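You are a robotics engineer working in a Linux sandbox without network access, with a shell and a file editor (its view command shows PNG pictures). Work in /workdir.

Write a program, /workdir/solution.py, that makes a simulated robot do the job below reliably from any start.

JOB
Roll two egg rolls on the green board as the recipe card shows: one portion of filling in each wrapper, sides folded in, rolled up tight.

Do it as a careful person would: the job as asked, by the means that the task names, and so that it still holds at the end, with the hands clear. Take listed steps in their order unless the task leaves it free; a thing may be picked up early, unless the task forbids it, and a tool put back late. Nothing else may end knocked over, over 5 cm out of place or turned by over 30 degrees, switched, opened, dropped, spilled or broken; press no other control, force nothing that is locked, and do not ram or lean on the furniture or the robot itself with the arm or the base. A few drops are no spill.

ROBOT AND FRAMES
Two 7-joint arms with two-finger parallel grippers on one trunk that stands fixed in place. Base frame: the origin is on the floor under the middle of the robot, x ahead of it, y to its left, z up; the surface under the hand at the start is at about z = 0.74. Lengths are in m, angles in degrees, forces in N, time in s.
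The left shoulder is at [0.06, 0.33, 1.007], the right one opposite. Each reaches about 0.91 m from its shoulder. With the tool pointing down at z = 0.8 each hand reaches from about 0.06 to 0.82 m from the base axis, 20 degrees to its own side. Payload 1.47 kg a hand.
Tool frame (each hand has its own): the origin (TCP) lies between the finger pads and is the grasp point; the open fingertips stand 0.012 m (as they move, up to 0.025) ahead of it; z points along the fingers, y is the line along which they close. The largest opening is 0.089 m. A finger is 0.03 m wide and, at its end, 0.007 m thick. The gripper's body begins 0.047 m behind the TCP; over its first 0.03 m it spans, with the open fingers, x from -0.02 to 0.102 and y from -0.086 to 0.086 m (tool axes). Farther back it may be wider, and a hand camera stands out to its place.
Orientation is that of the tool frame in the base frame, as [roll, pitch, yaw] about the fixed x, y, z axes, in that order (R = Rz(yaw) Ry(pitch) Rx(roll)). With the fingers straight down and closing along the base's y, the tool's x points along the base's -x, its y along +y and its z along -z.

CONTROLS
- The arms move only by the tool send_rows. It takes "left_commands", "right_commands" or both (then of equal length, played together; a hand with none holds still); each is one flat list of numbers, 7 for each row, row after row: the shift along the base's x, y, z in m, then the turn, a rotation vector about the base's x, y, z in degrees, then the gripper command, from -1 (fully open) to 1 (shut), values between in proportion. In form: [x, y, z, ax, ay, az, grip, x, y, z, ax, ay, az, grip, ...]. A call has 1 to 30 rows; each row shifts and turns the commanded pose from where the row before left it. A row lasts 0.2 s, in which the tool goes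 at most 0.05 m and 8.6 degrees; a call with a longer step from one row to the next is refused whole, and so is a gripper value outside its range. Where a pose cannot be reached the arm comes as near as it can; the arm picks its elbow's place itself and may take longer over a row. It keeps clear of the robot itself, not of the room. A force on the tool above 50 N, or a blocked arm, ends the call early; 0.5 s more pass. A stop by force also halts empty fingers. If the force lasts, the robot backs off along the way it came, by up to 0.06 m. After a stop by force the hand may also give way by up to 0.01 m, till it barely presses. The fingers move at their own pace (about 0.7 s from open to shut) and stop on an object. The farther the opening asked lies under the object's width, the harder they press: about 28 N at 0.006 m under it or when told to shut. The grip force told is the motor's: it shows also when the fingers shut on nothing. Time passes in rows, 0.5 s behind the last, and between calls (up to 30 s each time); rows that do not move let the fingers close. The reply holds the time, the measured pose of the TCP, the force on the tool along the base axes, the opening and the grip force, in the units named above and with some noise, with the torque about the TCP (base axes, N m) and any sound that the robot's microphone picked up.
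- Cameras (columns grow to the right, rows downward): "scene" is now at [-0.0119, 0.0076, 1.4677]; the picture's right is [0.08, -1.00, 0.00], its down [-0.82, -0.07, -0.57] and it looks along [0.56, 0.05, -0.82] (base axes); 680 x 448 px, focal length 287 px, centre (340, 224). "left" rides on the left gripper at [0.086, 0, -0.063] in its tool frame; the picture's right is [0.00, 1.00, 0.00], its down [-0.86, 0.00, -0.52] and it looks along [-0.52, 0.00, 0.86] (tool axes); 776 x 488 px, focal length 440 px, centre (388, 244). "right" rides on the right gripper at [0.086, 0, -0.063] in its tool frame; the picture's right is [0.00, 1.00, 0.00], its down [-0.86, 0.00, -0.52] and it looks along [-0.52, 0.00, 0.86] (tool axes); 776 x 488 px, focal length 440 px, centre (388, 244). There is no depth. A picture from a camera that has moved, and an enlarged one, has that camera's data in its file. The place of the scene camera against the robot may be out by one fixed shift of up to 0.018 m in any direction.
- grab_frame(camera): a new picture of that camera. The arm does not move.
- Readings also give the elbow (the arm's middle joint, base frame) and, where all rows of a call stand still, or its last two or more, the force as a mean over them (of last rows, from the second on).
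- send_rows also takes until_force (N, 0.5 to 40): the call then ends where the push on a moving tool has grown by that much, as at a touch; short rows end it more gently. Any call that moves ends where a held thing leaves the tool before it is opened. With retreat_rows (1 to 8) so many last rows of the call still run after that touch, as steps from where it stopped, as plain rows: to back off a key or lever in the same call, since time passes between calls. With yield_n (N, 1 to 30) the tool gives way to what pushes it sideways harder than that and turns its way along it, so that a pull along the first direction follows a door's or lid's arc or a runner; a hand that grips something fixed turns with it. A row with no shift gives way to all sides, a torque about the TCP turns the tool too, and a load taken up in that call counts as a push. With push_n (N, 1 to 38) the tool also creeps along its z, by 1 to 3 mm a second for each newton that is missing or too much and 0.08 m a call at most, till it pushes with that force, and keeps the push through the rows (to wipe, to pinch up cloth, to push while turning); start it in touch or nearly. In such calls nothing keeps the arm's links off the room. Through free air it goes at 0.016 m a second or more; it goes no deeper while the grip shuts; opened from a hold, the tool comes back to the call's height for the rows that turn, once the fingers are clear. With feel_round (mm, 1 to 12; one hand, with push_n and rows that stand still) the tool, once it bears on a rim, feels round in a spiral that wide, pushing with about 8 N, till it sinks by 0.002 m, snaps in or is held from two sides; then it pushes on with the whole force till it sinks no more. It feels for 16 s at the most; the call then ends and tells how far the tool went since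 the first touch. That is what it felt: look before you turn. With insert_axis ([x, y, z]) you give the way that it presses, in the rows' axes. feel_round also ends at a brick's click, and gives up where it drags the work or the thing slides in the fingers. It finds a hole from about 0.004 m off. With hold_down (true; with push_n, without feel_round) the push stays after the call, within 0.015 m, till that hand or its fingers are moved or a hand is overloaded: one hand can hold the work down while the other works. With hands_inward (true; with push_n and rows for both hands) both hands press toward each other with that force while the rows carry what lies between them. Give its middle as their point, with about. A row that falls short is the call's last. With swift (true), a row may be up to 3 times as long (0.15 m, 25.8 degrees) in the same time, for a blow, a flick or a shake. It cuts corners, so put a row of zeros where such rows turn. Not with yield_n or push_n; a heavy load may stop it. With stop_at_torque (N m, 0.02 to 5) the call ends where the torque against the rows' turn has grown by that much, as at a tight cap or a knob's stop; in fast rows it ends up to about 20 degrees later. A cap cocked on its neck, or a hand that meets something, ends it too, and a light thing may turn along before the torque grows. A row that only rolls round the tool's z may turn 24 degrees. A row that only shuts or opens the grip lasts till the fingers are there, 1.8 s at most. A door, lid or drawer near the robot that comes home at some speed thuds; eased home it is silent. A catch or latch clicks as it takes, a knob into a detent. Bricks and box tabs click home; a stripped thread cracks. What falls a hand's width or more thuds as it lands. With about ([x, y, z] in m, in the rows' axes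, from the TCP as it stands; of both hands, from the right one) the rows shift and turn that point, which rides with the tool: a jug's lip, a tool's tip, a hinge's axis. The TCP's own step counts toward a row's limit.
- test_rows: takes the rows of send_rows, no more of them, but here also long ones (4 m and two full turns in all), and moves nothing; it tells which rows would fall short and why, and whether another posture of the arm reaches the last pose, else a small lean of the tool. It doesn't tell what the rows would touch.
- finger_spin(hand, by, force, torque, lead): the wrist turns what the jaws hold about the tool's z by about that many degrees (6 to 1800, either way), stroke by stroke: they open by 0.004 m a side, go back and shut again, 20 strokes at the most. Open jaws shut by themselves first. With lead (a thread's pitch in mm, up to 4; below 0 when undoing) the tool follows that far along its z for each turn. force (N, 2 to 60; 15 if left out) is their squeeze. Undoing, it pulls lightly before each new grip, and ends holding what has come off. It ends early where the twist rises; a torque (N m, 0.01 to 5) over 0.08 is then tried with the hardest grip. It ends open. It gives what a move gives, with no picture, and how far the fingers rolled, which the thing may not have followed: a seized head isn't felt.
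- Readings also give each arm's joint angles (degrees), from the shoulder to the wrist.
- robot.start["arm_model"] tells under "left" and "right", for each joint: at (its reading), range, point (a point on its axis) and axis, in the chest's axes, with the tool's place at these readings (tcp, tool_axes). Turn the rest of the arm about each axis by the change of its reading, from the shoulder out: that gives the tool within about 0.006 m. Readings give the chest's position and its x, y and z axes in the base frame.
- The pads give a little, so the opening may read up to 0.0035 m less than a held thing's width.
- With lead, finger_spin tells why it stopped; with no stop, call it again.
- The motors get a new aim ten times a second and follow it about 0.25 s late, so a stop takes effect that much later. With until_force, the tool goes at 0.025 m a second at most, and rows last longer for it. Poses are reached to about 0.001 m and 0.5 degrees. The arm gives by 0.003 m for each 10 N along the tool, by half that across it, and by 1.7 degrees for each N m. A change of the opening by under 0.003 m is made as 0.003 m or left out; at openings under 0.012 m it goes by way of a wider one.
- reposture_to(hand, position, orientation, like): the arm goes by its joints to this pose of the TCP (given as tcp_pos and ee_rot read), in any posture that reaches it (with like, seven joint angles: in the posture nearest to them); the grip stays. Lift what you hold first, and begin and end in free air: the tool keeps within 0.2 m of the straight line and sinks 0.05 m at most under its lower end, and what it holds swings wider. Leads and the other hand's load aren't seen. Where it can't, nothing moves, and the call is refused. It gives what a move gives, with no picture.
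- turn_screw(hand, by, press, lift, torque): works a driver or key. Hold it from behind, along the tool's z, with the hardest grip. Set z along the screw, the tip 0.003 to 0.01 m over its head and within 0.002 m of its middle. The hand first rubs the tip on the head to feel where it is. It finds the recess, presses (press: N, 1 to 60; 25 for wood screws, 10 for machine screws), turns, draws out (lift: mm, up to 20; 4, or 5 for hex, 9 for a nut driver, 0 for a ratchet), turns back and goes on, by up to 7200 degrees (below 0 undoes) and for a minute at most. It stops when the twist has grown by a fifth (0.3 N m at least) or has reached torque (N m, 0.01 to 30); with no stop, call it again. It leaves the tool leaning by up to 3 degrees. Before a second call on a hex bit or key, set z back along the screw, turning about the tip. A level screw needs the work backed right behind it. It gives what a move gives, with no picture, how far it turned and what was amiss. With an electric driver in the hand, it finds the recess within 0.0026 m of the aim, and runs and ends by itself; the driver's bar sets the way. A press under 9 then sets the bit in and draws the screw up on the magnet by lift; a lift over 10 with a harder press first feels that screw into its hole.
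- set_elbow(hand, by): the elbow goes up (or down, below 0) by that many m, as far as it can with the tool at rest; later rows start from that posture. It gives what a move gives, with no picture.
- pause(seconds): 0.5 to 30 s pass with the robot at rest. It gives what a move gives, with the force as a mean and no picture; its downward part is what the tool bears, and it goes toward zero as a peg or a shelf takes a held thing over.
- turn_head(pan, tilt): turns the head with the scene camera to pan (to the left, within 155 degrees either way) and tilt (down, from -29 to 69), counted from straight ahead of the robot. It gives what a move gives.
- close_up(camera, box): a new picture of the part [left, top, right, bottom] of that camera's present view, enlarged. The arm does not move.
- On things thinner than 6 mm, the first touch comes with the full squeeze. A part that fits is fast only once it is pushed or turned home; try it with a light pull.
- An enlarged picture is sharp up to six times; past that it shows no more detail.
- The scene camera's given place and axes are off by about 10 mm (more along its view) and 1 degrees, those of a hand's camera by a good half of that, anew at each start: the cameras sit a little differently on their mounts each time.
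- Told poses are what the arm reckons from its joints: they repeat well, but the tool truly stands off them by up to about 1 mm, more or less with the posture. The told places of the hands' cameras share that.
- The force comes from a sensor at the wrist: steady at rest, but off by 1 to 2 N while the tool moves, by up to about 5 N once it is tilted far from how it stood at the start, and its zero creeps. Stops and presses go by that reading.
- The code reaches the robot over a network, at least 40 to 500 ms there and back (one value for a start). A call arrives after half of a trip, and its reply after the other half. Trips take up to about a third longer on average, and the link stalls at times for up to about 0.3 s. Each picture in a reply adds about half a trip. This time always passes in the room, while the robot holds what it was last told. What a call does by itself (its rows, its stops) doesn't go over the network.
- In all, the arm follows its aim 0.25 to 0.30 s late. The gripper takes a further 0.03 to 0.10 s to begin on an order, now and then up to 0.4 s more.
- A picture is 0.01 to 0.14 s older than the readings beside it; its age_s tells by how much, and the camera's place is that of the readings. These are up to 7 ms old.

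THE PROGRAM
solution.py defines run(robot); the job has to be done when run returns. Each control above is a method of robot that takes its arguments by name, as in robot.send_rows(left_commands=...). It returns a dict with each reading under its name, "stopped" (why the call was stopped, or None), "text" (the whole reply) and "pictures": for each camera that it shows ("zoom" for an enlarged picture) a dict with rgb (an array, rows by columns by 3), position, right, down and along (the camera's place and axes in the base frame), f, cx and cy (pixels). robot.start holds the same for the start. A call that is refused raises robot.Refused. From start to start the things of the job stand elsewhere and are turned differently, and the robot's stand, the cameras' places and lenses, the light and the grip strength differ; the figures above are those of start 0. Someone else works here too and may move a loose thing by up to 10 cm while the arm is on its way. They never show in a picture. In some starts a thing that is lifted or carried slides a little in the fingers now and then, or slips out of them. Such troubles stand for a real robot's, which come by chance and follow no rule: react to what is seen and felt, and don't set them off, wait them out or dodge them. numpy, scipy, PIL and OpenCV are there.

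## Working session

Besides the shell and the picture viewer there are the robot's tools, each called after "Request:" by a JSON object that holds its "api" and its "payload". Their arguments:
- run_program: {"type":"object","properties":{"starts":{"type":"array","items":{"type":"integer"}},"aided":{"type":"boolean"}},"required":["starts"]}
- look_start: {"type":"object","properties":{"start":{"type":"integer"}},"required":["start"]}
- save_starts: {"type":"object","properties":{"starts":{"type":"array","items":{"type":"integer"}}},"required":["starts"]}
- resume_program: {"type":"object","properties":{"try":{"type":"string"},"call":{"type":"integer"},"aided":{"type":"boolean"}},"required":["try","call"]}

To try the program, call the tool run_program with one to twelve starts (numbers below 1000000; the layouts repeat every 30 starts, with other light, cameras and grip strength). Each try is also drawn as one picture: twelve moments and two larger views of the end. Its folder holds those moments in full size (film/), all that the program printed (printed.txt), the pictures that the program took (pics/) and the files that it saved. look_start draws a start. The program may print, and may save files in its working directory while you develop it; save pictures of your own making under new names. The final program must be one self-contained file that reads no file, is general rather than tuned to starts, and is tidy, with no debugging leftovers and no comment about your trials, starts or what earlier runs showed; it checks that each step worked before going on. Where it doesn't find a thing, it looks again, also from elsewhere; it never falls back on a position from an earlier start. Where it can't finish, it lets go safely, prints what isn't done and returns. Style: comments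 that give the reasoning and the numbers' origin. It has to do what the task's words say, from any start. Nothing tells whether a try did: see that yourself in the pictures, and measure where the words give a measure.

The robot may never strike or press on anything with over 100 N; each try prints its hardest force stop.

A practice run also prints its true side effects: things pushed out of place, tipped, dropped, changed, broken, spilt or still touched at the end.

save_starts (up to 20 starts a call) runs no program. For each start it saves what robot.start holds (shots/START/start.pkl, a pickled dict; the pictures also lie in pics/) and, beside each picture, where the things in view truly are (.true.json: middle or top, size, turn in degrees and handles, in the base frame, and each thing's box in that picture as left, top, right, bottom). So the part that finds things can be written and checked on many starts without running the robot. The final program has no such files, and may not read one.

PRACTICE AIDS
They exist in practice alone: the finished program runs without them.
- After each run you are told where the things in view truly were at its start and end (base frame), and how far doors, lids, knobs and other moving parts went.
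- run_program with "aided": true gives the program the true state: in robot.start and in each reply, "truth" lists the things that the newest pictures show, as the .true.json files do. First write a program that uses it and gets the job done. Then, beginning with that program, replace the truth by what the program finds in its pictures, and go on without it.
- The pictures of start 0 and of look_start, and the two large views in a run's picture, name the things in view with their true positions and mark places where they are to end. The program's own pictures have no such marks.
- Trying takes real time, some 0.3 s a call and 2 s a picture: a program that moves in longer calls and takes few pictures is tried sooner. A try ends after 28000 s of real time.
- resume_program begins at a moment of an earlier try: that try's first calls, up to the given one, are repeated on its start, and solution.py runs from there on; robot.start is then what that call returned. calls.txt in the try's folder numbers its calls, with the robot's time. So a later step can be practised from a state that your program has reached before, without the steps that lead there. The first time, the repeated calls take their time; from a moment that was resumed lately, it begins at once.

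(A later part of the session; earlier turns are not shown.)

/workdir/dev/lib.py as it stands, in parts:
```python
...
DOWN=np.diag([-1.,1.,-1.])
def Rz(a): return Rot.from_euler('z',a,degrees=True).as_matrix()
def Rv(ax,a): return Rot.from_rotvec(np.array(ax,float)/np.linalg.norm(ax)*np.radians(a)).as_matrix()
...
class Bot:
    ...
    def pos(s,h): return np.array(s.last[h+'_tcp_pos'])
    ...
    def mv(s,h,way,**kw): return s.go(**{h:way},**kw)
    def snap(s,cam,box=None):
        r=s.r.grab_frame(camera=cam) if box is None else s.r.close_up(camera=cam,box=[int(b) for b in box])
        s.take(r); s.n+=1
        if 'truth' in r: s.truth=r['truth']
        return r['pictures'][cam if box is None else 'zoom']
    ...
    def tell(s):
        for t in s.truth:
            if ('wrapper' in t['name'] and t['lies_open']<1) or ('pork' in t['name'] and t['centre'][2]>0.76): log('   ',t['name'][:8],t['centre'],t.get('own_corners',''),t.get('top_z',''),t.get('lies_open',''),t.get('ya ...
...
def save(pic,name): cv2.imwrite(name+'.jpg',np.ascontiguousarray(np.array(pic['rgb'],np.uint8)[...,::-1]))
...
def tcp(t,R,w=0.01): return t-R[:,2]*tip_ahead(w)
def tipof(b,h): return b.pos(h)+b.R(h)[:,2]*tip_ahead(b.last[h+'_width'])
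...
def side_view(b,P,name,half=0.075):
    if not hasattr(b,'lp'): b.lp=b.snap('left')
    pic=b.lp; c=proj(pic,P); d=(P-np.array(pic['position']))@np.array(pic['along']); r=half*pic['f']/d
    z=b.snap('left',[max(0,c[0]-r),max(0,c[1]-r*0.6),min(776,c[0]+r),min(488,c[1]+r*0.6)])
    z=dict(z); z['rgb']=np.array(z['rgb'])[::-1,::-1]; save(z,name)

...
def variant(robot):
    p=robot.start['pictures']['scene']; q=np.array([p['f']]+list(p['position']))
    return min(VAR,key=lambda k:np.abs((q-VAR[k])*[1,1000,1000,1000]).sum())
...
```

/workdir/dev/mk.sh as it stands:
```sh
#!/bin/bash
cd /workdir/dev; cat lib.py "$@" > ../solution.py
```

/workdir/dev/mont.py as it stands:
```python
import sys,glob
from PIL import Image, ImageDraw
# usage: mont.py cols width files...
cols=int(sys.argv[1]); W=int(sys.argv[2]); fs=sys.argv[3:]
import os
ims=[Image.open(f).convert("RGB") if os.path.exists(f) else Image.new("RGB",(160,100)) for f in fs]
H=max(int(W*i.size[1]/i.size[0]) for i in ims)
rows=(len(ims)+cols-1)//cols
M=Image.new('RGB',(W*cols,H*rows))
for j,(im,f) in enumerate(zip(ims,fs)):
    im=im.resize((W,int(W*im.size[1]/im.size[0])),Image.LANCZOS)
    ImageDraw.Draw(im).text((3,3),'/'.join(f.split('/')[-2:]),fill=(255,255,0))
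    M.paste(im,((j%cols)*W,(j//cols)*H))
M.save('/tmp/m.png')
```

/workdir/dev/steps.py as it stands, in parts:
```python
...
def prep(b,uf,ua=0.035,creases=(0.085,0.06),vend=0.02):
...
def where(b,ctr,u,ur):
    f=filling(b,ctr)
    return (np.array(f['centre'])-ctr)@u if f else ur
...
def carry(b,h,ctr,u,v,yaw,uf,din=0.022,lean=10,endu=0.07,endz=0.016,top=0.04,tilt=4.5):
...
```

Request:
{"api": "run_program", "payload": {"starts": [7,37,67,97,127,157,187,217], "aided": true}}

```text
start 7: the program ran to its end; ended at 114 s after 57 calls; force stops 0; side effects: none; picture: runs/015_start7/film.png
truly, at the start (base frame, m): square wrapper middle [0.482, 0.239, 0.753], its own corners [[0.375, 0.348, 0.753], [0.373, 0.133, 0.753], [0.588, 0.13, 0.753], [0.59, 0.345, 0.753]], 100% lying open; square wrapper middle [0.479, -0.011, 0.753], its own corners [[0.373, 0.098, 0.753], [0.371, -0.117, 0.753], [0.586, -0.12, 0.753], [0.588, 0.095, 0.753]], 100% lying open; pork filling portion middle [0.499, -0.268, 0.756], turned -78.0 degrees; pork filling portion middle [0.568, -0.253, 0.756], turned -78.0 degrees; square filling dish middle [0.534, -0.261, 0.746], turned -78.0 degrees; green rolling board middle [0.481, 0.114, 0.746], turned -91.0 degrees; mini egg roll middle [0.51, -0.51, 0.757], turned 0.0 degrees; mini egg roll middle [0.39, -0.51, 0.757], turned 0.0 degrees; mini egg roll middle [0.51, -0.562, 0.757], turned 0.0 degrees; recipe card middle [0.783, 0.137, 0.873], turned -86.0 degrees; mini egg roll middle [0.39, -0.562, 0.757], turned 0.0 degrees; small baking sheet middle [0.45, -0.588, 0.745], turned -90.0 degrees; mini egg roll middle [0.51, -0.614, 0.757], turned 0.0 degrees; mini egg roll middle [0.39, -0.614, 0.757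], turned 0.0 degrees
truly, at the end (base frame, m): square wrapper middle [0.482, 0.239, 0.753], its own corners [[0.375, 0.348, 0.753], [0.373, 0.133, 0.753], [0.588, 0.13, 0.753], [0.59, 0.345, 0.753]], 100% lying open; square wrapper middle [0.523, -0.014, 0.764], its own corners [[0.547, -0.006, 0.769], [0.538, -0.019, 0.771], [0.588, -0.02, 0.764], [0.579, -0.02, 0.766]], 28% lying open; pork filling portion middle [0.568, -0.254, 0.756], turned -78.0 degrees; green rolling board middle [0.481, 0.114, 0.746], turned -91.0 degrees; square filling dish middle [0.534, -0.261, 0.746], turned -78.0 degrees; recipe card middle [0.783, 0.137, 0.873], turned -86.0 degrees

start 37: the program ran to its end; ended at 137 s after 60 calls; force stops 0; side effects: none; picture: runs/015_start37/film.png
truly, at the start (base frame, m): square wrapper middle [0.482, 0.239, 0.753], its own corners [[0.375, 0.348, 0.753], [0.373, 0.133, 0.753], [0.588, 0.13, 0.753], [0.59, 0.345, 0.753]], 100% lying open; square wrapper middle [0.479, -0.011, 0.753], its own corners [[0.373, 0.098, 0.753], [0.371, -0.117, 0.753], [0.586, -0.12, 0.753], [0.588, 0.095, 0.753]], 100% lying open; pork filling portion middle [0.499, -0.268, 0.756], turned -78.0 degrees; pork filling portion middle [0.568, -0.253, 0.756], turned -78.0 degrees; green rolling board middle [0.481, 0.114, 0.746], turned -91.0 degrees; square filling dish middle [0.534, -0.261, 0.746], turned -78.0 degrees; recipe card middle [0.783, 0.137, 0.873], turned -86.0 degrees
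truly, at the end (base frame, m): square wrapper middle [0.482, 0.239, 0.753], its own corners [[0.375, 0.348, 0.753], [0.373, 0.133, 0.753], [0.588, 0.13, 0.753], [0.59, 0.345, 0.753]], 100% lying open; square wrapper middle [0.511, -0.015, 0.768], its own corners [[0.521, 0.0, 0.795], [0.507, -0.032, 0.788], [0.58, -0.01, 0.755], [0.584, -0.013, 0.766]], 34% lying open; pork filling portion middle [0.568, -0.253, 0.756], turned -78.0 degrees; green rolling board middle [0.481, 0.114, 0.746], turned -91.0 degrees; square filling dish middle [0.534, -0.261, 0.746], turned -78.0 degrees; recipe card middle [0.783, 0.137, 0.873], turned -86.0 degrees

start 67: the program ran to its end; ended at 112 s after 56 calls; force stops 0; side effects: none; picture: runs/015_start67/film.png
truly, at the start (base frame, m): square wrapper middle [0.482, 0.239, 0.753], its own corners [[0.375, 0.348, 0.753], [0.373, 0.133, 0.753], [0.588, 0.13, 0.753], [0.59, 0.345, 0.753]], 100% lying open; square wrapper middle [0.479, -0.011, 0.753], its own corners [[0.373, 0.098, 0.753], [0.371, -0.117, 0.753], [0.586, -0.12, 0.753], [0.588, 0.095, 0.753]], 100% lying open; pork filling portion middle [0.499, -0.268, 0.756], turned -78.0 degrees; pork filling portion middle [0.568, -0.253, 0.756], turned -78.0 degrees; square filling dish middle [0.534, -0.261, 0.746], turned -78.0 degrees; green rolling board middle [0.481, 0.114, 0.746], turned -91.0 degrees; mini egg roll middle [0.39, -0.51, 0.757], turned 0.0 degrees; recipe card middle [0.783, 0.137, 0.873], turned -86.0 degrees; mini egg roll middle [0.51, -0.51, 0.757], turned 0.0 degrees
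truly, at the end (base frame, m): square wrapper middle [0.482, 0.239, 0.753], its own corners [[0.375, 0.348, 0.753], [0.373, 0.133, 0.753], [0.588, 0.13, 0.753], [0.59, 0.345, 0.753]], 100% lying open; square wrapper middle [0.523, -0.014, 0.763], its own corners [[0.542, -0.01, 0.766], [0.545, -0.035, 0.767], [0.587, -0.012, 0.755], [0.591, -0.015, 0.757]], 30% lying open; pork filling portion middle [0.568, -0.253, 0.756], turned -78.0 degrees; green rolling board middle [0.481, 0.114, 0.746], turned -91.0 degrees; square filling dish middle [0.534, -0.261, 0.746], turned -78.0 degrees; recipe card middle [0.783, 0.137, 0.873], turned -86.0 degrees

start 97: the program ran to its end; ended at 121 s after 59 calls; force stops 0; side effects: none; picture: runs/015_start97/film.png
truly, at the start (base frame, m): square wrapper middle [0.482, 0.239, 0.753], its own corners [[0.375, 0.348, 0.753], [0.373, 0.133, 0.753], [0.588, 0.13, 0.753], [0.59, 0.345, 0.753]], 100% lying open; square wrapper middle [0.479, -0.011, 0.753], its own corners [[0.373, 0.098, 0.753], [0.371, -0.117, 0.753], [0.586, -0.12, 0.753], [0.588, 0.095, 0.753]], 100% lying open; pork filling portion middle [0.499, -0.268, 0.756], turned -78.0 degrees; pork filling portion middle [0.568, -0.253, 0.756], turned -78.0 degrees; green rolling board middle [0.481, 0.114, 0.746], turned -91.0 degrees; square filling dish middle [0.534, -0.261, 0.746], turned -78.0 degrees; mini egg roll middle [0.39, -0.51, 0.757], turned 0.0 degrees; mini egg roll middle [0.51, -0.51, 0.757], turned 0.0 degrees; recipe card middle [0.783, 0.137, 0.873], turned -86.0 degrees; mini egg roll middle [0.39, -0.562, 0.757], turned 0.0 degrees; mini egg roll middle [0.51, -0.562, 0.757], turned 0.0 degrees; small baking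 sheet middle [0.45, -0.588, 0.745], turned -90.0 degrees; mini egg roll middle [0.39, -0.614, 0.757], turned 0.0 degrees; mini egg roll middle [0.51, -0.614, 0.757], turned 0.0 degrees
truly, at the end (base frame, m): square wrapper middle [0.482, 0.239, 0.753], its own corners [[0.375, 0.348, 0.753], [0.373, 0.133, 0.753], [0.588, 0.13, 0.753], [0.59, 0.345, 0.753]], 100% lying open; square wrapper middle [0.526, -0.012, 0.763], its own corners [[0.545, -0.007, 0.764], [0.544, -0.02, 0.771], [0.592, -0.015, 0.76], [0.593, -0.013, 0.759]], 30% lying open; pork filling portion middle [0.568, -0.253, 0.756], turned -78.0 degrees; green rolling board middle [0.481, 0.114, 0.746], turned -91.0 degrees; square filling dish middle [0.534, -0.261, 0.746], turned -78.0 degrees; recipe card middle [0.783, 0.137, 0.873], turned -86.0 degrees

start 127: the program ran to its end; ended at 97 s after 53 calls; force stops 0; side effects: none; picture: runs/015_start127/film.png
truly, at the start (base frame, m): square wrapper middle [0.482, 0.239, 0.753], its own corners [[0.375, 0.348, 0.753], [0.373, 0.133, 0.753], [0.588, 0.13, 0.753], [0.59, 0.345, 0.753]], 100% lying open; square wrapper middle [0.479, -0.011, 0.753], its own corners [[0.373, 0.098, 0.753], [0.371, -0.117, 0.753], [0.586, -0.12, 0.753], [0.588, 0.095, 0.753]], 100% lying open; pork filling portion middle [0.499, -0.268, 0.756], turned -78.0 degrees; pork filling portion middle [0.568, -0.253, 0.756], turned -78.0 degrees; square filling dish middle [0.534, -0.261, 0.746], turned -78.0 degrees; green rolling board middle [0.481, 0.114, 0.746], turned -91.0 degrees; mini egg roll middle [0.51, -0.51, 0.757], turned 0.0 degrees; mini egg roll middle [0.39, -0.51, 0.757], turned 0.0 degrees; mini egg roll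 middle [0.51, -0.562, 0.757], turned 0.0 degrees; mini egg roll middle [0.39, -0.562, 0.757], turned 0.0 degrees
truly, at the end (base frame, m): square wrapper middle [0.482, 0.239, 0.753], its own corners [[0.375, 0.348, 0.753], [0.373, 0.133, 0.753], [0.588, 0.13, 0.753], [0.59, 0.345, 0.753]], 100% lying open; square wrapper middle [0.511, -0.012, 0.761], its own corners [[0.543, 0.069, 0.752], [0.516, -0.108, 0.753], [0.585, -0.029, 0.755], [0.578, -0.011, 0.755]], 40% lying open; pork filling portion middle [0.568, -0.253, 0.756], turned -78.0 degrees; green rolling board middle [0.481, 0.114, 0.746], turned -91.0 degrees; square filling dish middle [0.534, -0.261, 0.746], turned -78.0 degrees; recipe card middle [0.783, 0.137, 0.873], turned -86.0 degrees

start 157: the program ran to its end; ended at 128 s after 58 calls; force stops 0; side effects: none; picture: runs/015_start157/film.png
truly, at the start (base frame, m): square wrapper middle [0.482, 0.239, 0.753], its own corners [[0.375, 0.348, 0.753], [0.373, 0.133, 0.753], [0.588, 0.13, 0.753], [0.59, 0.345, 0.753]], 100% lying open; square wrapper middle [0.479, -0.011, 0.753], its own corners [[0.373, 0.098, 0.753], [0.371, -0.117, 0.753], [0.586, -0.12, 0.753], [0.588, 0.095, 0.753]], 100% lying open; pork filling portion middle [0.499, -0.268, 0.756], turned -78.0 degrees; pork filling portion middle [0.568, -0.253, 0.756], turned -78.0 degrees; green rolling board middle [0.481, 0.114, 0.746], turned -91.0 degrees; square filling dish middle [0.534, -0.261, 0.746], turned -78.0 degrees; recipe card middle [0.783, 0.137, 0.873], turned -86.0 degrees; mini egg roll middle [0.39, -0.51, 0.757], turned 0.0 degrees; mini egg roll middle [0.51, -0.51, 0.757], turned 0.0 degrees
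truly, at the end (base frame, m): square wrapper middle [0.482, 0.239, 0.753], its own corners [[0.375, 0.348, 0.753], [0.373, 0.133, 0.753], [0.588, 0.13, 0.753], [0.59, 0.345, 0.753]], 100% lying open; square wrapper middle [0.513, -0.011, 0.762], its own corners [[0.543, 0.078, 0.753], [0.538, -0.079, 0.76], [0.585, -0.028, 0.755], [0.579, -0.01, 0.755]], 39% lying open; pork filling portion middle [0.568, -0.253, 0.756], turned -78.0 degrees; green rolling board middle [0.481, 0.114, 0.746], turned -91.0 degrees; recipe card middle [0.783, 0.137, 0.873], turned -86.0 degrees; square filling dish middle [0.534, -0.261, 0.746], turned -78.0 degrees

start 187: the program ran to its end; ended at 96 s after 54 calls; force stops 0; side effects: none; picture: runs/015_start187/film.png
truly, at the start (base frame, m): square wrapper middle [0.482, 0.239, 0.753], its own corners [[0.375, 0.348, 0.753], [0.373, 0.133, 0.753], [0.588, 0.13, 0.753], [0.59, 0.345, 0.753]], 100% lying open; square wrapper middle [0.479, -0.011, 0.753], its own corners [[0.373, 0.098, 0.753], [0.371, -0.117, 0.753], [0.586, -0.12, 0.753], [0.588, 0.095, 0.753]], 100% lying open; pork filling portion middle [0.499, -0.268, 0.756], turned -78.0 degrees; pork filling portion middle [0.568, -0.253, 0.756], turned -78.0 degrees; square filling dish middle [0.534, -0.261, 0.746], turned -78.0 degrees; green rolling board middle [0.481, 0.114, 0.746], turned -91.0 degrees; mini egg roll middle [0.51, -0.51, 0.757], turned 0.0 degrees; mini egg roll middle [0.39, -0.51, 0.757], turned 0.0 degrees; recipe card middle [0.783, 0.137, 0.873], turned -86.0 degrees; mini egg roll middle [0.51, -0.562, 0.757], turned 0.0 degrees; mini egg roll middle [0.39, -0.562, 0.757], turned 0.0 degrees; small baking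 sheet middle [0.45, -0.588, 0.745], turned -90.0 degrees
truly, at the end (base frame, m): square wrapper middle [0.482, 0.239, 0.753], its own corners [[0.375, 0.348, 0.753], [0.373, 0.133, 0.753], [0.588, 0.13, 0.753], [0.59, 0.345, 0.753]], 100% lying open; square wrapper middle [0.518, -0.019, 0.761], its own corners [[0.558, 0.058, 0.754], [0.542, -0.109, 0.779], [0.584, -0.119, 0.753], [0.585, 0.005, 0.755]], 46% lying open; pork filling portion middle [0.568, -0.253, 0.756], turned -78.0 degrees; green rolling board middle [0.481, 0.114, 0.746], turned -91.0 degrees; square filling dish middle [0.534, -0.261, 0.746], turned -78.0 degrees; recipe card middle [0.783, 0.137, 0.873], turned -86.0 degrees

start 217: the program ran to its end; ended at 102 s after 56 calls; force stops 0; side effects: none; picture: runs/015_start217/film.png
truly, at the start (base frame, m): square wrapper middle [0.482, 0.239, 0.753], its own corners [[0.375, 0.348, 0.753], [0.373, 0.133, 0.753], [0.588, 0.13, 0.753], [0.59, 0.345, 0.753]], 100% lying open; square wrapper middle [0.479, -0.011, 0.753], its own corners [[0.373, 0.098, 0.753], [0.371, -0.117, 0.753], [0.586, -0.12, 0.753], [0.588, 0.095, 0.753]], 100% lying open; pork filling portion middle [0.499, -0.268, 0.756], turned -78.0 degrees; pork filling portion middle [0.568, -0.253, 0.756], turned -78.0 degrees; green rolling board middle [0.481, 0.114, 0.746], turned -91.0 degrees; square filling dish middle [0.534, -0.261, 0.746], turned -78.0 degrees; recipe card middle [0.783, 0.137, 0.873], turned -86.0 degrees; mini egg roll middle [0.39, -0.51, 0.757], turned 0.0 degrees; mini egg roll middle [0.51, -0.51, 0.757], turned 0.0 degrees
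truly, at the end (base frame, m): square wrapper middle [0.482, 0.239, 0.753], its own corners [[0.375, 0.348, 0.753], [0.373, 0.133, 0.753], [0.588, 0.13, 0.753], [0.59, 0.345, 0.753]], 100% lying open; square wrapper middle [0.518, -0.01, 0.77], its own corners [[0.542, 0.033, 0.812], [0.546, -0.037, 0.76], [0.592, -0.019, 0.761], [0.588, -0.02, 0.765]], 36% lying open; pork filling portion middle [0.568, -0.253, 0.756], turned -78.0 degrees; green rolling board middle [0.481, 0.114, 0.746], turned -91.0 degrees; square filling dish middle [0.534, -0.261, 0.746], turned -78.0 degrees; recipe card middle [0.783, 0.137, 0.873], turned -86.0 degrees
```

```bash
cd /workdir/runs; python3 ../dev/mont.py 5 360 $(for s in 7 37 67 97 127 157 217; do for n in c0 f1 f2 f4 t; do echo 015_start$s/$n.jpg; done; done); for s in 7 37 67 97 127 157 217; do echo == $s; grep -E 'mean|pork' 015_start$s/log.txt | awk '/free/{f=1} f' | sed -E 's/ +/ /g; s/pork fil//; s/mean //' | tr '\n' ';'; echo; done
```

```text
== 7
 free [0.1, 0.1, 0.2] [0.0, 0.0, 0.02];  [0.494, -0.012, 0.775] -89.0 126; held [-0.2, 0.0, 1.6] [-0.05, -0.03, 0.02];  [0.495, -0.012, 0.774] -88.0 133; opened [-0.2, 0.2, 0.2] [-0.04, -0.05, 0.02];  [0.495, -0.012, 0.774] -89.0 136; up [0.0, 0.3, -0.1] [-0.04, -0.02, 0.01];  [0.495, -0.012, 0.774] -89.0 136; up [0.1, 0.3, 0.0] [-0.04, -0.02, 0.01];  [0.495, -0.012, 0.774] -89.0 136;
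== 37
 free [0.3, -0.2, 0.1] [0.03, 0.05, 0.0];  [0.492, -0.015, 0.773] -92.0 127; held [-0.3, -0.3, 1.4] [0.05, 0.0, 0.0]; held [-1.4, -2.5, 12.6] [0.11, 0.15, 0.03];  [0.493, -0.014, 0.773] -91.0 127; opened [-3.0, -1.3, 7.8] [0.14, 0.18, 0.06];  [0.486, -0.015, 0.772] -92.0 110; up [0.2, -0.2, -0.4] [0.02, 0.04, 0.0];  [0.472, -0.015, 0.767] -93.0 66; up [0.0, -0.5, -0.6] [0.07, 0.0, 0.0];  [0.472, -0.015, 0.767] -93.0 66;
== 67
 free [-0.2, 0.2, -0.3] [-0.03, -0.03, 0.01];  [0.498, -0.015, 0.772] -91.0 176; held [-0.2, 0.3, 1.1] [-0.02, -0.02, 0.0];  [0.494, -0.015, 0.773] -93.0 161; opened [-0.1, 0.1, 0.0] [-0.02, -0.01, 0.0];  [0.49, -0.015, 0.773] -94.0 152; up [0.1, 0.0, -0.3] [0.0, 0.01, 0.0];  [0.49, -0.015, 0.773] -94.0 153; up [0.0, 0.2, -0.1] [-0.03, -0.02, 0.0];  [0.49, -0.015, 0.773] -94.0 153;
== 97
 free [0.1, 0.0, 0.2] [-0.01, 0.01, 0.01];  [0.5, -0.013, 0.773] -90.0 172; held [0.0, 0.1, 1.1] [-0.02, -0.02, 0.0]; held [-1.0, -1.5, 11.3] [-0.04, 0.09, 0.01];  [0.5, -0.013, 0.772] -91.0 173; opened [-1.4, -0.3, 8.7] [-0.12, 0.15, 0.02];  [0.497, -0.013, 0.773] -92.0 165; up [0.0, 0.1, -0.1] [0.0, 0.0, 0.0];  [0.497, -0.012, 0.773] -92.0 168; up [-0.2, 0.1, -0.1] [-0.02, -0.02, 0.01];  [0.497, -0.012, 0.773] -92.0 168;
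== 127
 free [0.1, -0.4, 0.5] [0.05, 0.01, -0.01];  [0.482, -0.011, 0.77] -94.0 145; held [-0.1, 0.1, 0.7] [0.03, -0.04, -0.01];  [0.479, -0.01, 0.772] -94.0 156; opened [-0.1, -0.2, 0.2] [0.01, -0.01, -0.02];  [0.478, -0.01, 0.772] -95.0 159; up [0.4, -0.3, -0.1] [0.03, 0.06, -0.03];  [0.478, -0.01, 0.772] -95.0 159; up [0.0, 0.1, 0.0] [-0.01, -0.01, -0.01];  [0.478, -0.01, 0.772] -95.0 159;
== 157
 free [-0.2, 0.2, 0.3] [-0.02, -0.03, 0.0];  [0.484, -0.008, 0.771] -94.0 140; held [-0.1, 0.2, 0.7] [-0.02, -0.05, 0.0]; held [-1.3, -1.3, 11.8] [0.1, 0.09, 0.03];  [0.484, -0.007, 0.77] -93.0 135; opened [-2.7, -0.7, 8.8] [0.05, 0.17, 0.04];  [0.48, -0.007, 0.772] -94.0 149; up [0.1, 0.0, 0.3] [0.0, 0.0, 0.0];  [0.48, -0.007, 0.772] -94.0 149; up [0.0, -0.1, 0.2] [0.01, 0.0, -0.01];  [0.48, -0.007, 0.772] -94.0 149;
== 217
 free [0.2, 0.2, -0.2] [-0.02, 0.02, 0.0];  [0.49, -0.01, 0.769] -91.0 39; held [-0.8, -0.2, 0.7] [0.01, -0.02, 0.0];  [0.486, -0.01, 0.767] -89.0 30; opened [-0.3, 0.1, -0.2] [-0.02, -0.01, 0.0];  [0.48, -0.01, 0.765] -90.0 4; up [0.0, 0.1, -0.3] [-0.01, 0.0, -0.01];  [0.48, -0.01, 0.765] -90.0 4; up [0.1, 0.0, -0.1] [0.01, 0.01, 0.0];  [0.48, -0.01, 0.765] -90.0 4;
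```

View /tmp/m.png

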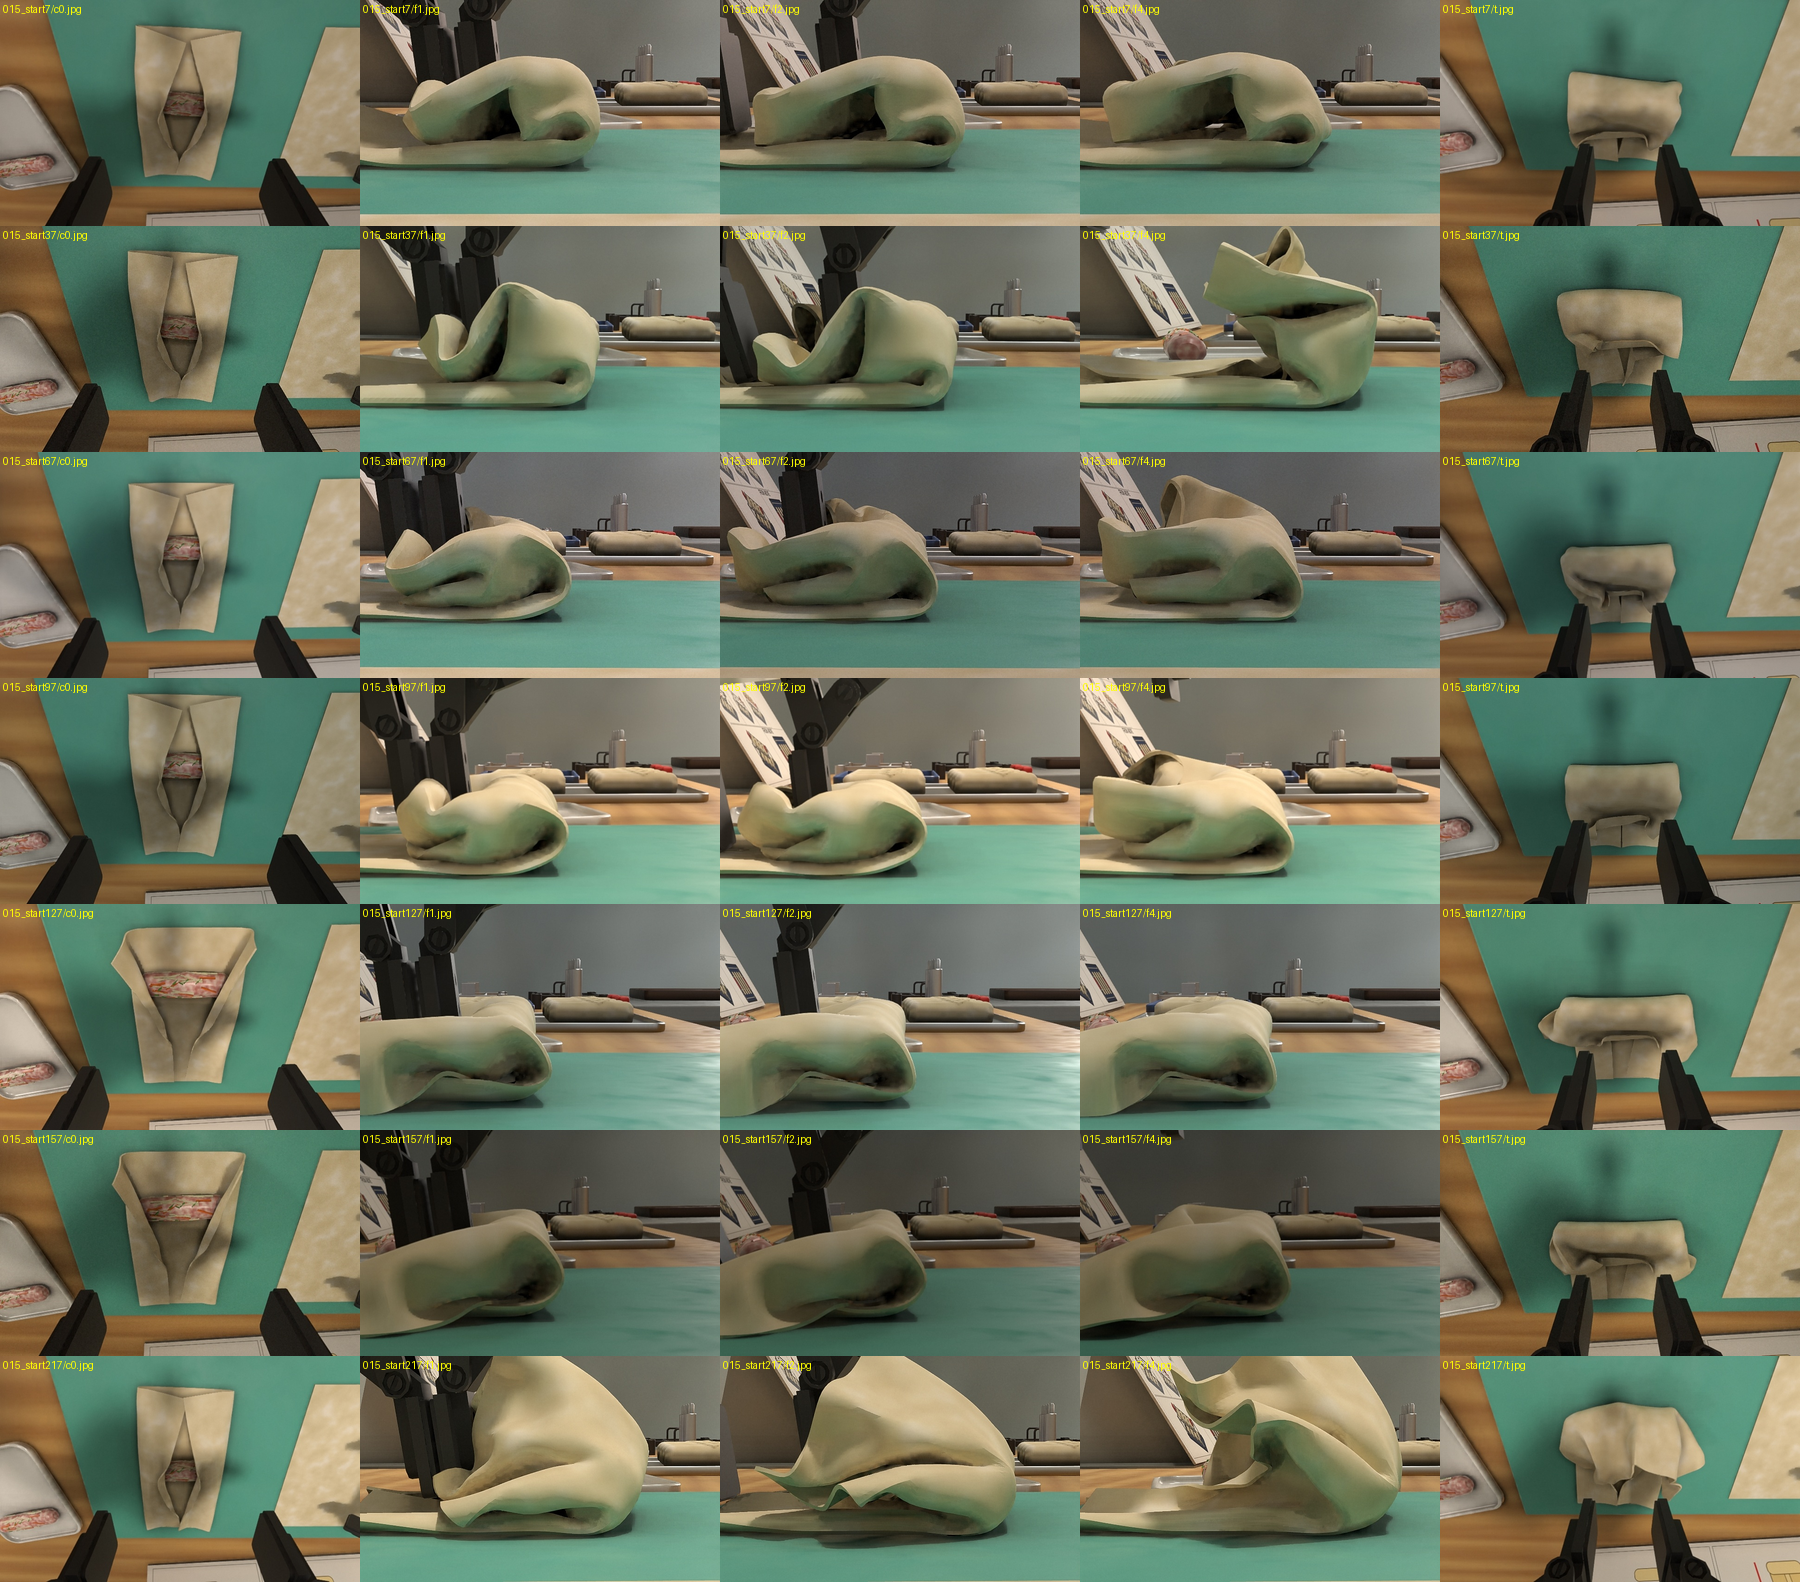

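```bash
cd /workdir/dev; cat >> steps.py <<'E'

def letgo(b,h,u):
    b.mv(h,[{'w':0.036,'p':b.pos(h)+u*0.016,'n':4,'ramp':1},{'p':b.pos(h)+u*0.016+Z*0.06,'n':10}],tag='open')
def stroke3(b,h,ctr,u,v,yaw,ur,name,F=5,w=0.055,r=0.02,a0=-15,a1=50,ztop=0.036,limit=1):
    R0=Rz(yaw)@DOWN
    # list of (finger centre u, dz, roll advance)
    pts=[]
    for a in np.radians(np.linspace(a0,0,4)): adv=r*(a-np.radians(a0)); pts.append((adv+r*np.sin(a)-0.015,r*(np.cos(a)-1),adv))
    adv0=pts[-1][2]
    for s in np.linspace(0,0.028,15)[1:]: pts.append((adv0+2*s-0.015,0,adv0+s))
    for a in np.radians(np.linspace(0,a1,10))[1:]: adv=adv0+0.028+r*a; pts.append((adv+r*np.sin(a)+0.013,r*(np.cos(a)-1),adv))
    pts=[p for p in pts if p[2]<=limit]
    t=ctr+u*(ur+pts[0][0])
    b.mv(h,[{'p':tcp(t+Z*0.08,R0,w),'R':R0,'w':w},{'p':tcp(t+Z*(ztop+0.008),R0,w),'step':0.015}],tag='over')
    b.mv(h,{'p':b.pos(h)-Z*0.022,'n':6},until_force=2.5,tag='touch')
    b.mv(h,{'n':3},push_n=F,tag='press'); P=ctr+u*(ur+0.03)+Z*0.02
    side_view(b,P,name+'0'); b.tell()
    cuts=[0,len(pts)//3,2*len(pts)//3,len(pts)-1]
    for i in range(3):
        p=b.pos(h); q=pts[cuts[i]]
        b.mv(h,[{'p':p+u*(x[0]-q[0])+Z*(x[1]-q[1])} for x in pts[cuts[i]+1:cuts[i+1]+1]],push_n=F,tag='roll'); side_view(b,P,name+str(i+1)); b.tell()
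    b.mv(h,{'p':b.pos(h)+Z*0.045+u*0.008,'n':8},tag='up'); side_view(b,P,name+'9'); b.tell()
    return where(b,ctr,u,ur+pts[-1][2])
def clamp(b,h,ctr,u,v,yaw,ur,name,w0=0.06,w1=0.040,l0=0,l1=45,far=0.026,zc=0.021,ztip=0.010,push=0):
    R0=Rz(yaw-90)@DOWN; P=ctr+u*(ur+0.02)+Z*0.02
    def pose(a,z,lean,w,off=0):
        R=Rv(v,lean)@R0; c=ctr+u*a+Z*z
        return {'p':tcp(c+R[:,2]*(zc-ztip)+Rv(v,lean)@u*off,R,w),'R':R,'w':w}
    off=far-w0/2
    b.mv(h,[pose(ur,zc+0.06,l0,w0,off),dict(pose(ur,zc,l0,w0,off),step=0.006)],tag='down'); side_view(b,P,name+'0'); b.tell()
    b.mv(h,[pose(ur,zc,l0,w0+(w1-w0)*k/5,off*(1-k/5)) for k in range(1,6)],tag='clamp'); side_view(b,P,name+'1'); b.tell()
    way=[]
    for k in range(1,13):
        l=l0+(l1-l0)*k/12; th=np.radians(l)
        z=max(zc,(zc-ztip)*np.cos(th)+(w1/2+0.007)*abs(np.sin(th))+0.008)
        a=ur+0.017*np.radians(l-l0); way.append(pose(a,z,l,w1))
    b.mv(h,way,tag='turn'); side_view(b,P,name+'2'); b.tell()
    if push:
        # the far finger leaves, the near one rides over the top
        R=b.R(h); N=tipof(b,h)-Rv(v,l1)@u*(w1/2+0.0035)
        def npose(t,lean,w):
            R=Rv(v,lean)@R0
            return {'p':tcp(t+Rv(v,lean)@u*(w/2+0.0035),R,w),'R':R,'w':w}
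        r=0.019; n0=np.array([(N-ctr)@u,(N-ctr)[2]]); a0=np.radians(-35); way=[]
        for k in range(1,7):
            f=k/6; tgt=np.array([a+r*np.sin(a0)-0.002,r+r*np.cos(a0)-0.002]); q=n0+(tgt-n0)*f
            way.append(npose(ctr+u*q[0]+Z*q[1],l1*(1-f)**1.5,w1+(0.07-w1)*f))
        b.mv(h,way,tag='hand'); side_view(b,P,name+'3'); b.tell()
        p=b.pos(h); way=[]
        for al in np.linspace(a0,np.radians(50),20)[1:]:
            way.append({'p':p+u*(r*(al-a0)*1.2+r*(np.sin(al)-np.sin(a0)))+Z*r*(np.cos(al)-np.cos(a0))})
        b.mv(h,way,push_n=push,tag='roll'); side_view(b,P,name+'4'); b.tell()
        b.mv(h,{'p':b.pos(h)+Z*0.045+u*0.008,'n':8},tag='up')
    else:
        b.mv(h,[{'w':w1+0.008,'n':2},{'p':b.pos(h)-b.R(h)[:,2]*0.04,'n':8},{'p':ctr+Z*0.11+u*ur,'R':R0}],tag='open')
    side_view(b,P,name+'9'); b.tell()
    return where(b,ctr,u,ur+0.02)
E
cat > e12.py <<'E'
def run(robot):
    b=Bot(robot); k=variant(robot)
    df,vend,ua,mode={0:(.069,.02,.035,'s5'),1:(.069,.02,.035,'s10'),2:(.069,.02,.035,'c'),3:(.069,.02,.035,'cp'),4:(.046,.012,.02,'s5'),5:(.046,.02,.035,'s10'),6:(.05,.012,.0,'cp'),7:(.060,.012,.02,'cp'),8:(.060,.012,.035,'s10')}[k]
    uf=df-0.1075; cre=df>0.055
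    ctr,u,v,yaw,h=prep(b,uf,ua=ua,creases=(0.085-uf,0.06,-0.097-uf) if cre else (0.085-uf,0.07),vend=vend)
    uf=where(b,ctr,u,uf); P=ctr+u*(uf+0.045)+Z*0.02
    carry(b,h,ctr,u,v,yaw,uf,din=0.026 if cre else 0.022,endu=0.092 if cre else 0.088,endz=0.010 if cre else 0.016,tilt=4.5 if cre else 3,top=0.04)
    side_view(b,P,'f1'); b.tell()
    letgo(b,h,u); side_view(b,P,'f2'); b.tell(); ur=where(b,ctr,u,uf+0.055)
    if mode[0]=='c': ur=clamp(b,h,ctr,u,v,yaw,ur,'g',push=5 if mode=='cp' else 0)
    else: ur=stroke3(b,h,ctr,u,v,yaw,ur,'g',F=int(mode[1:]))
    b.mv(h,{'p':ctr+Z*0.14+u*ur,'R':Rz(yaw)@DOWN}); save(b.snap(h),'t'); b.tell()
    ur=stroke3(b,h,ctr,u,v,yaw,ur,'h',F=7,ztop=0.04,limit=max(0.02,0.115-ur))
    b.mv(h,{'p':ctr+Z*0.14+u*ur,'R':Rz(yaw)@DOWN}); save(b.snap(h),'t2'); b.tell()
E
./mk.sh steps.py e12.py
```

```text
(no output)
```

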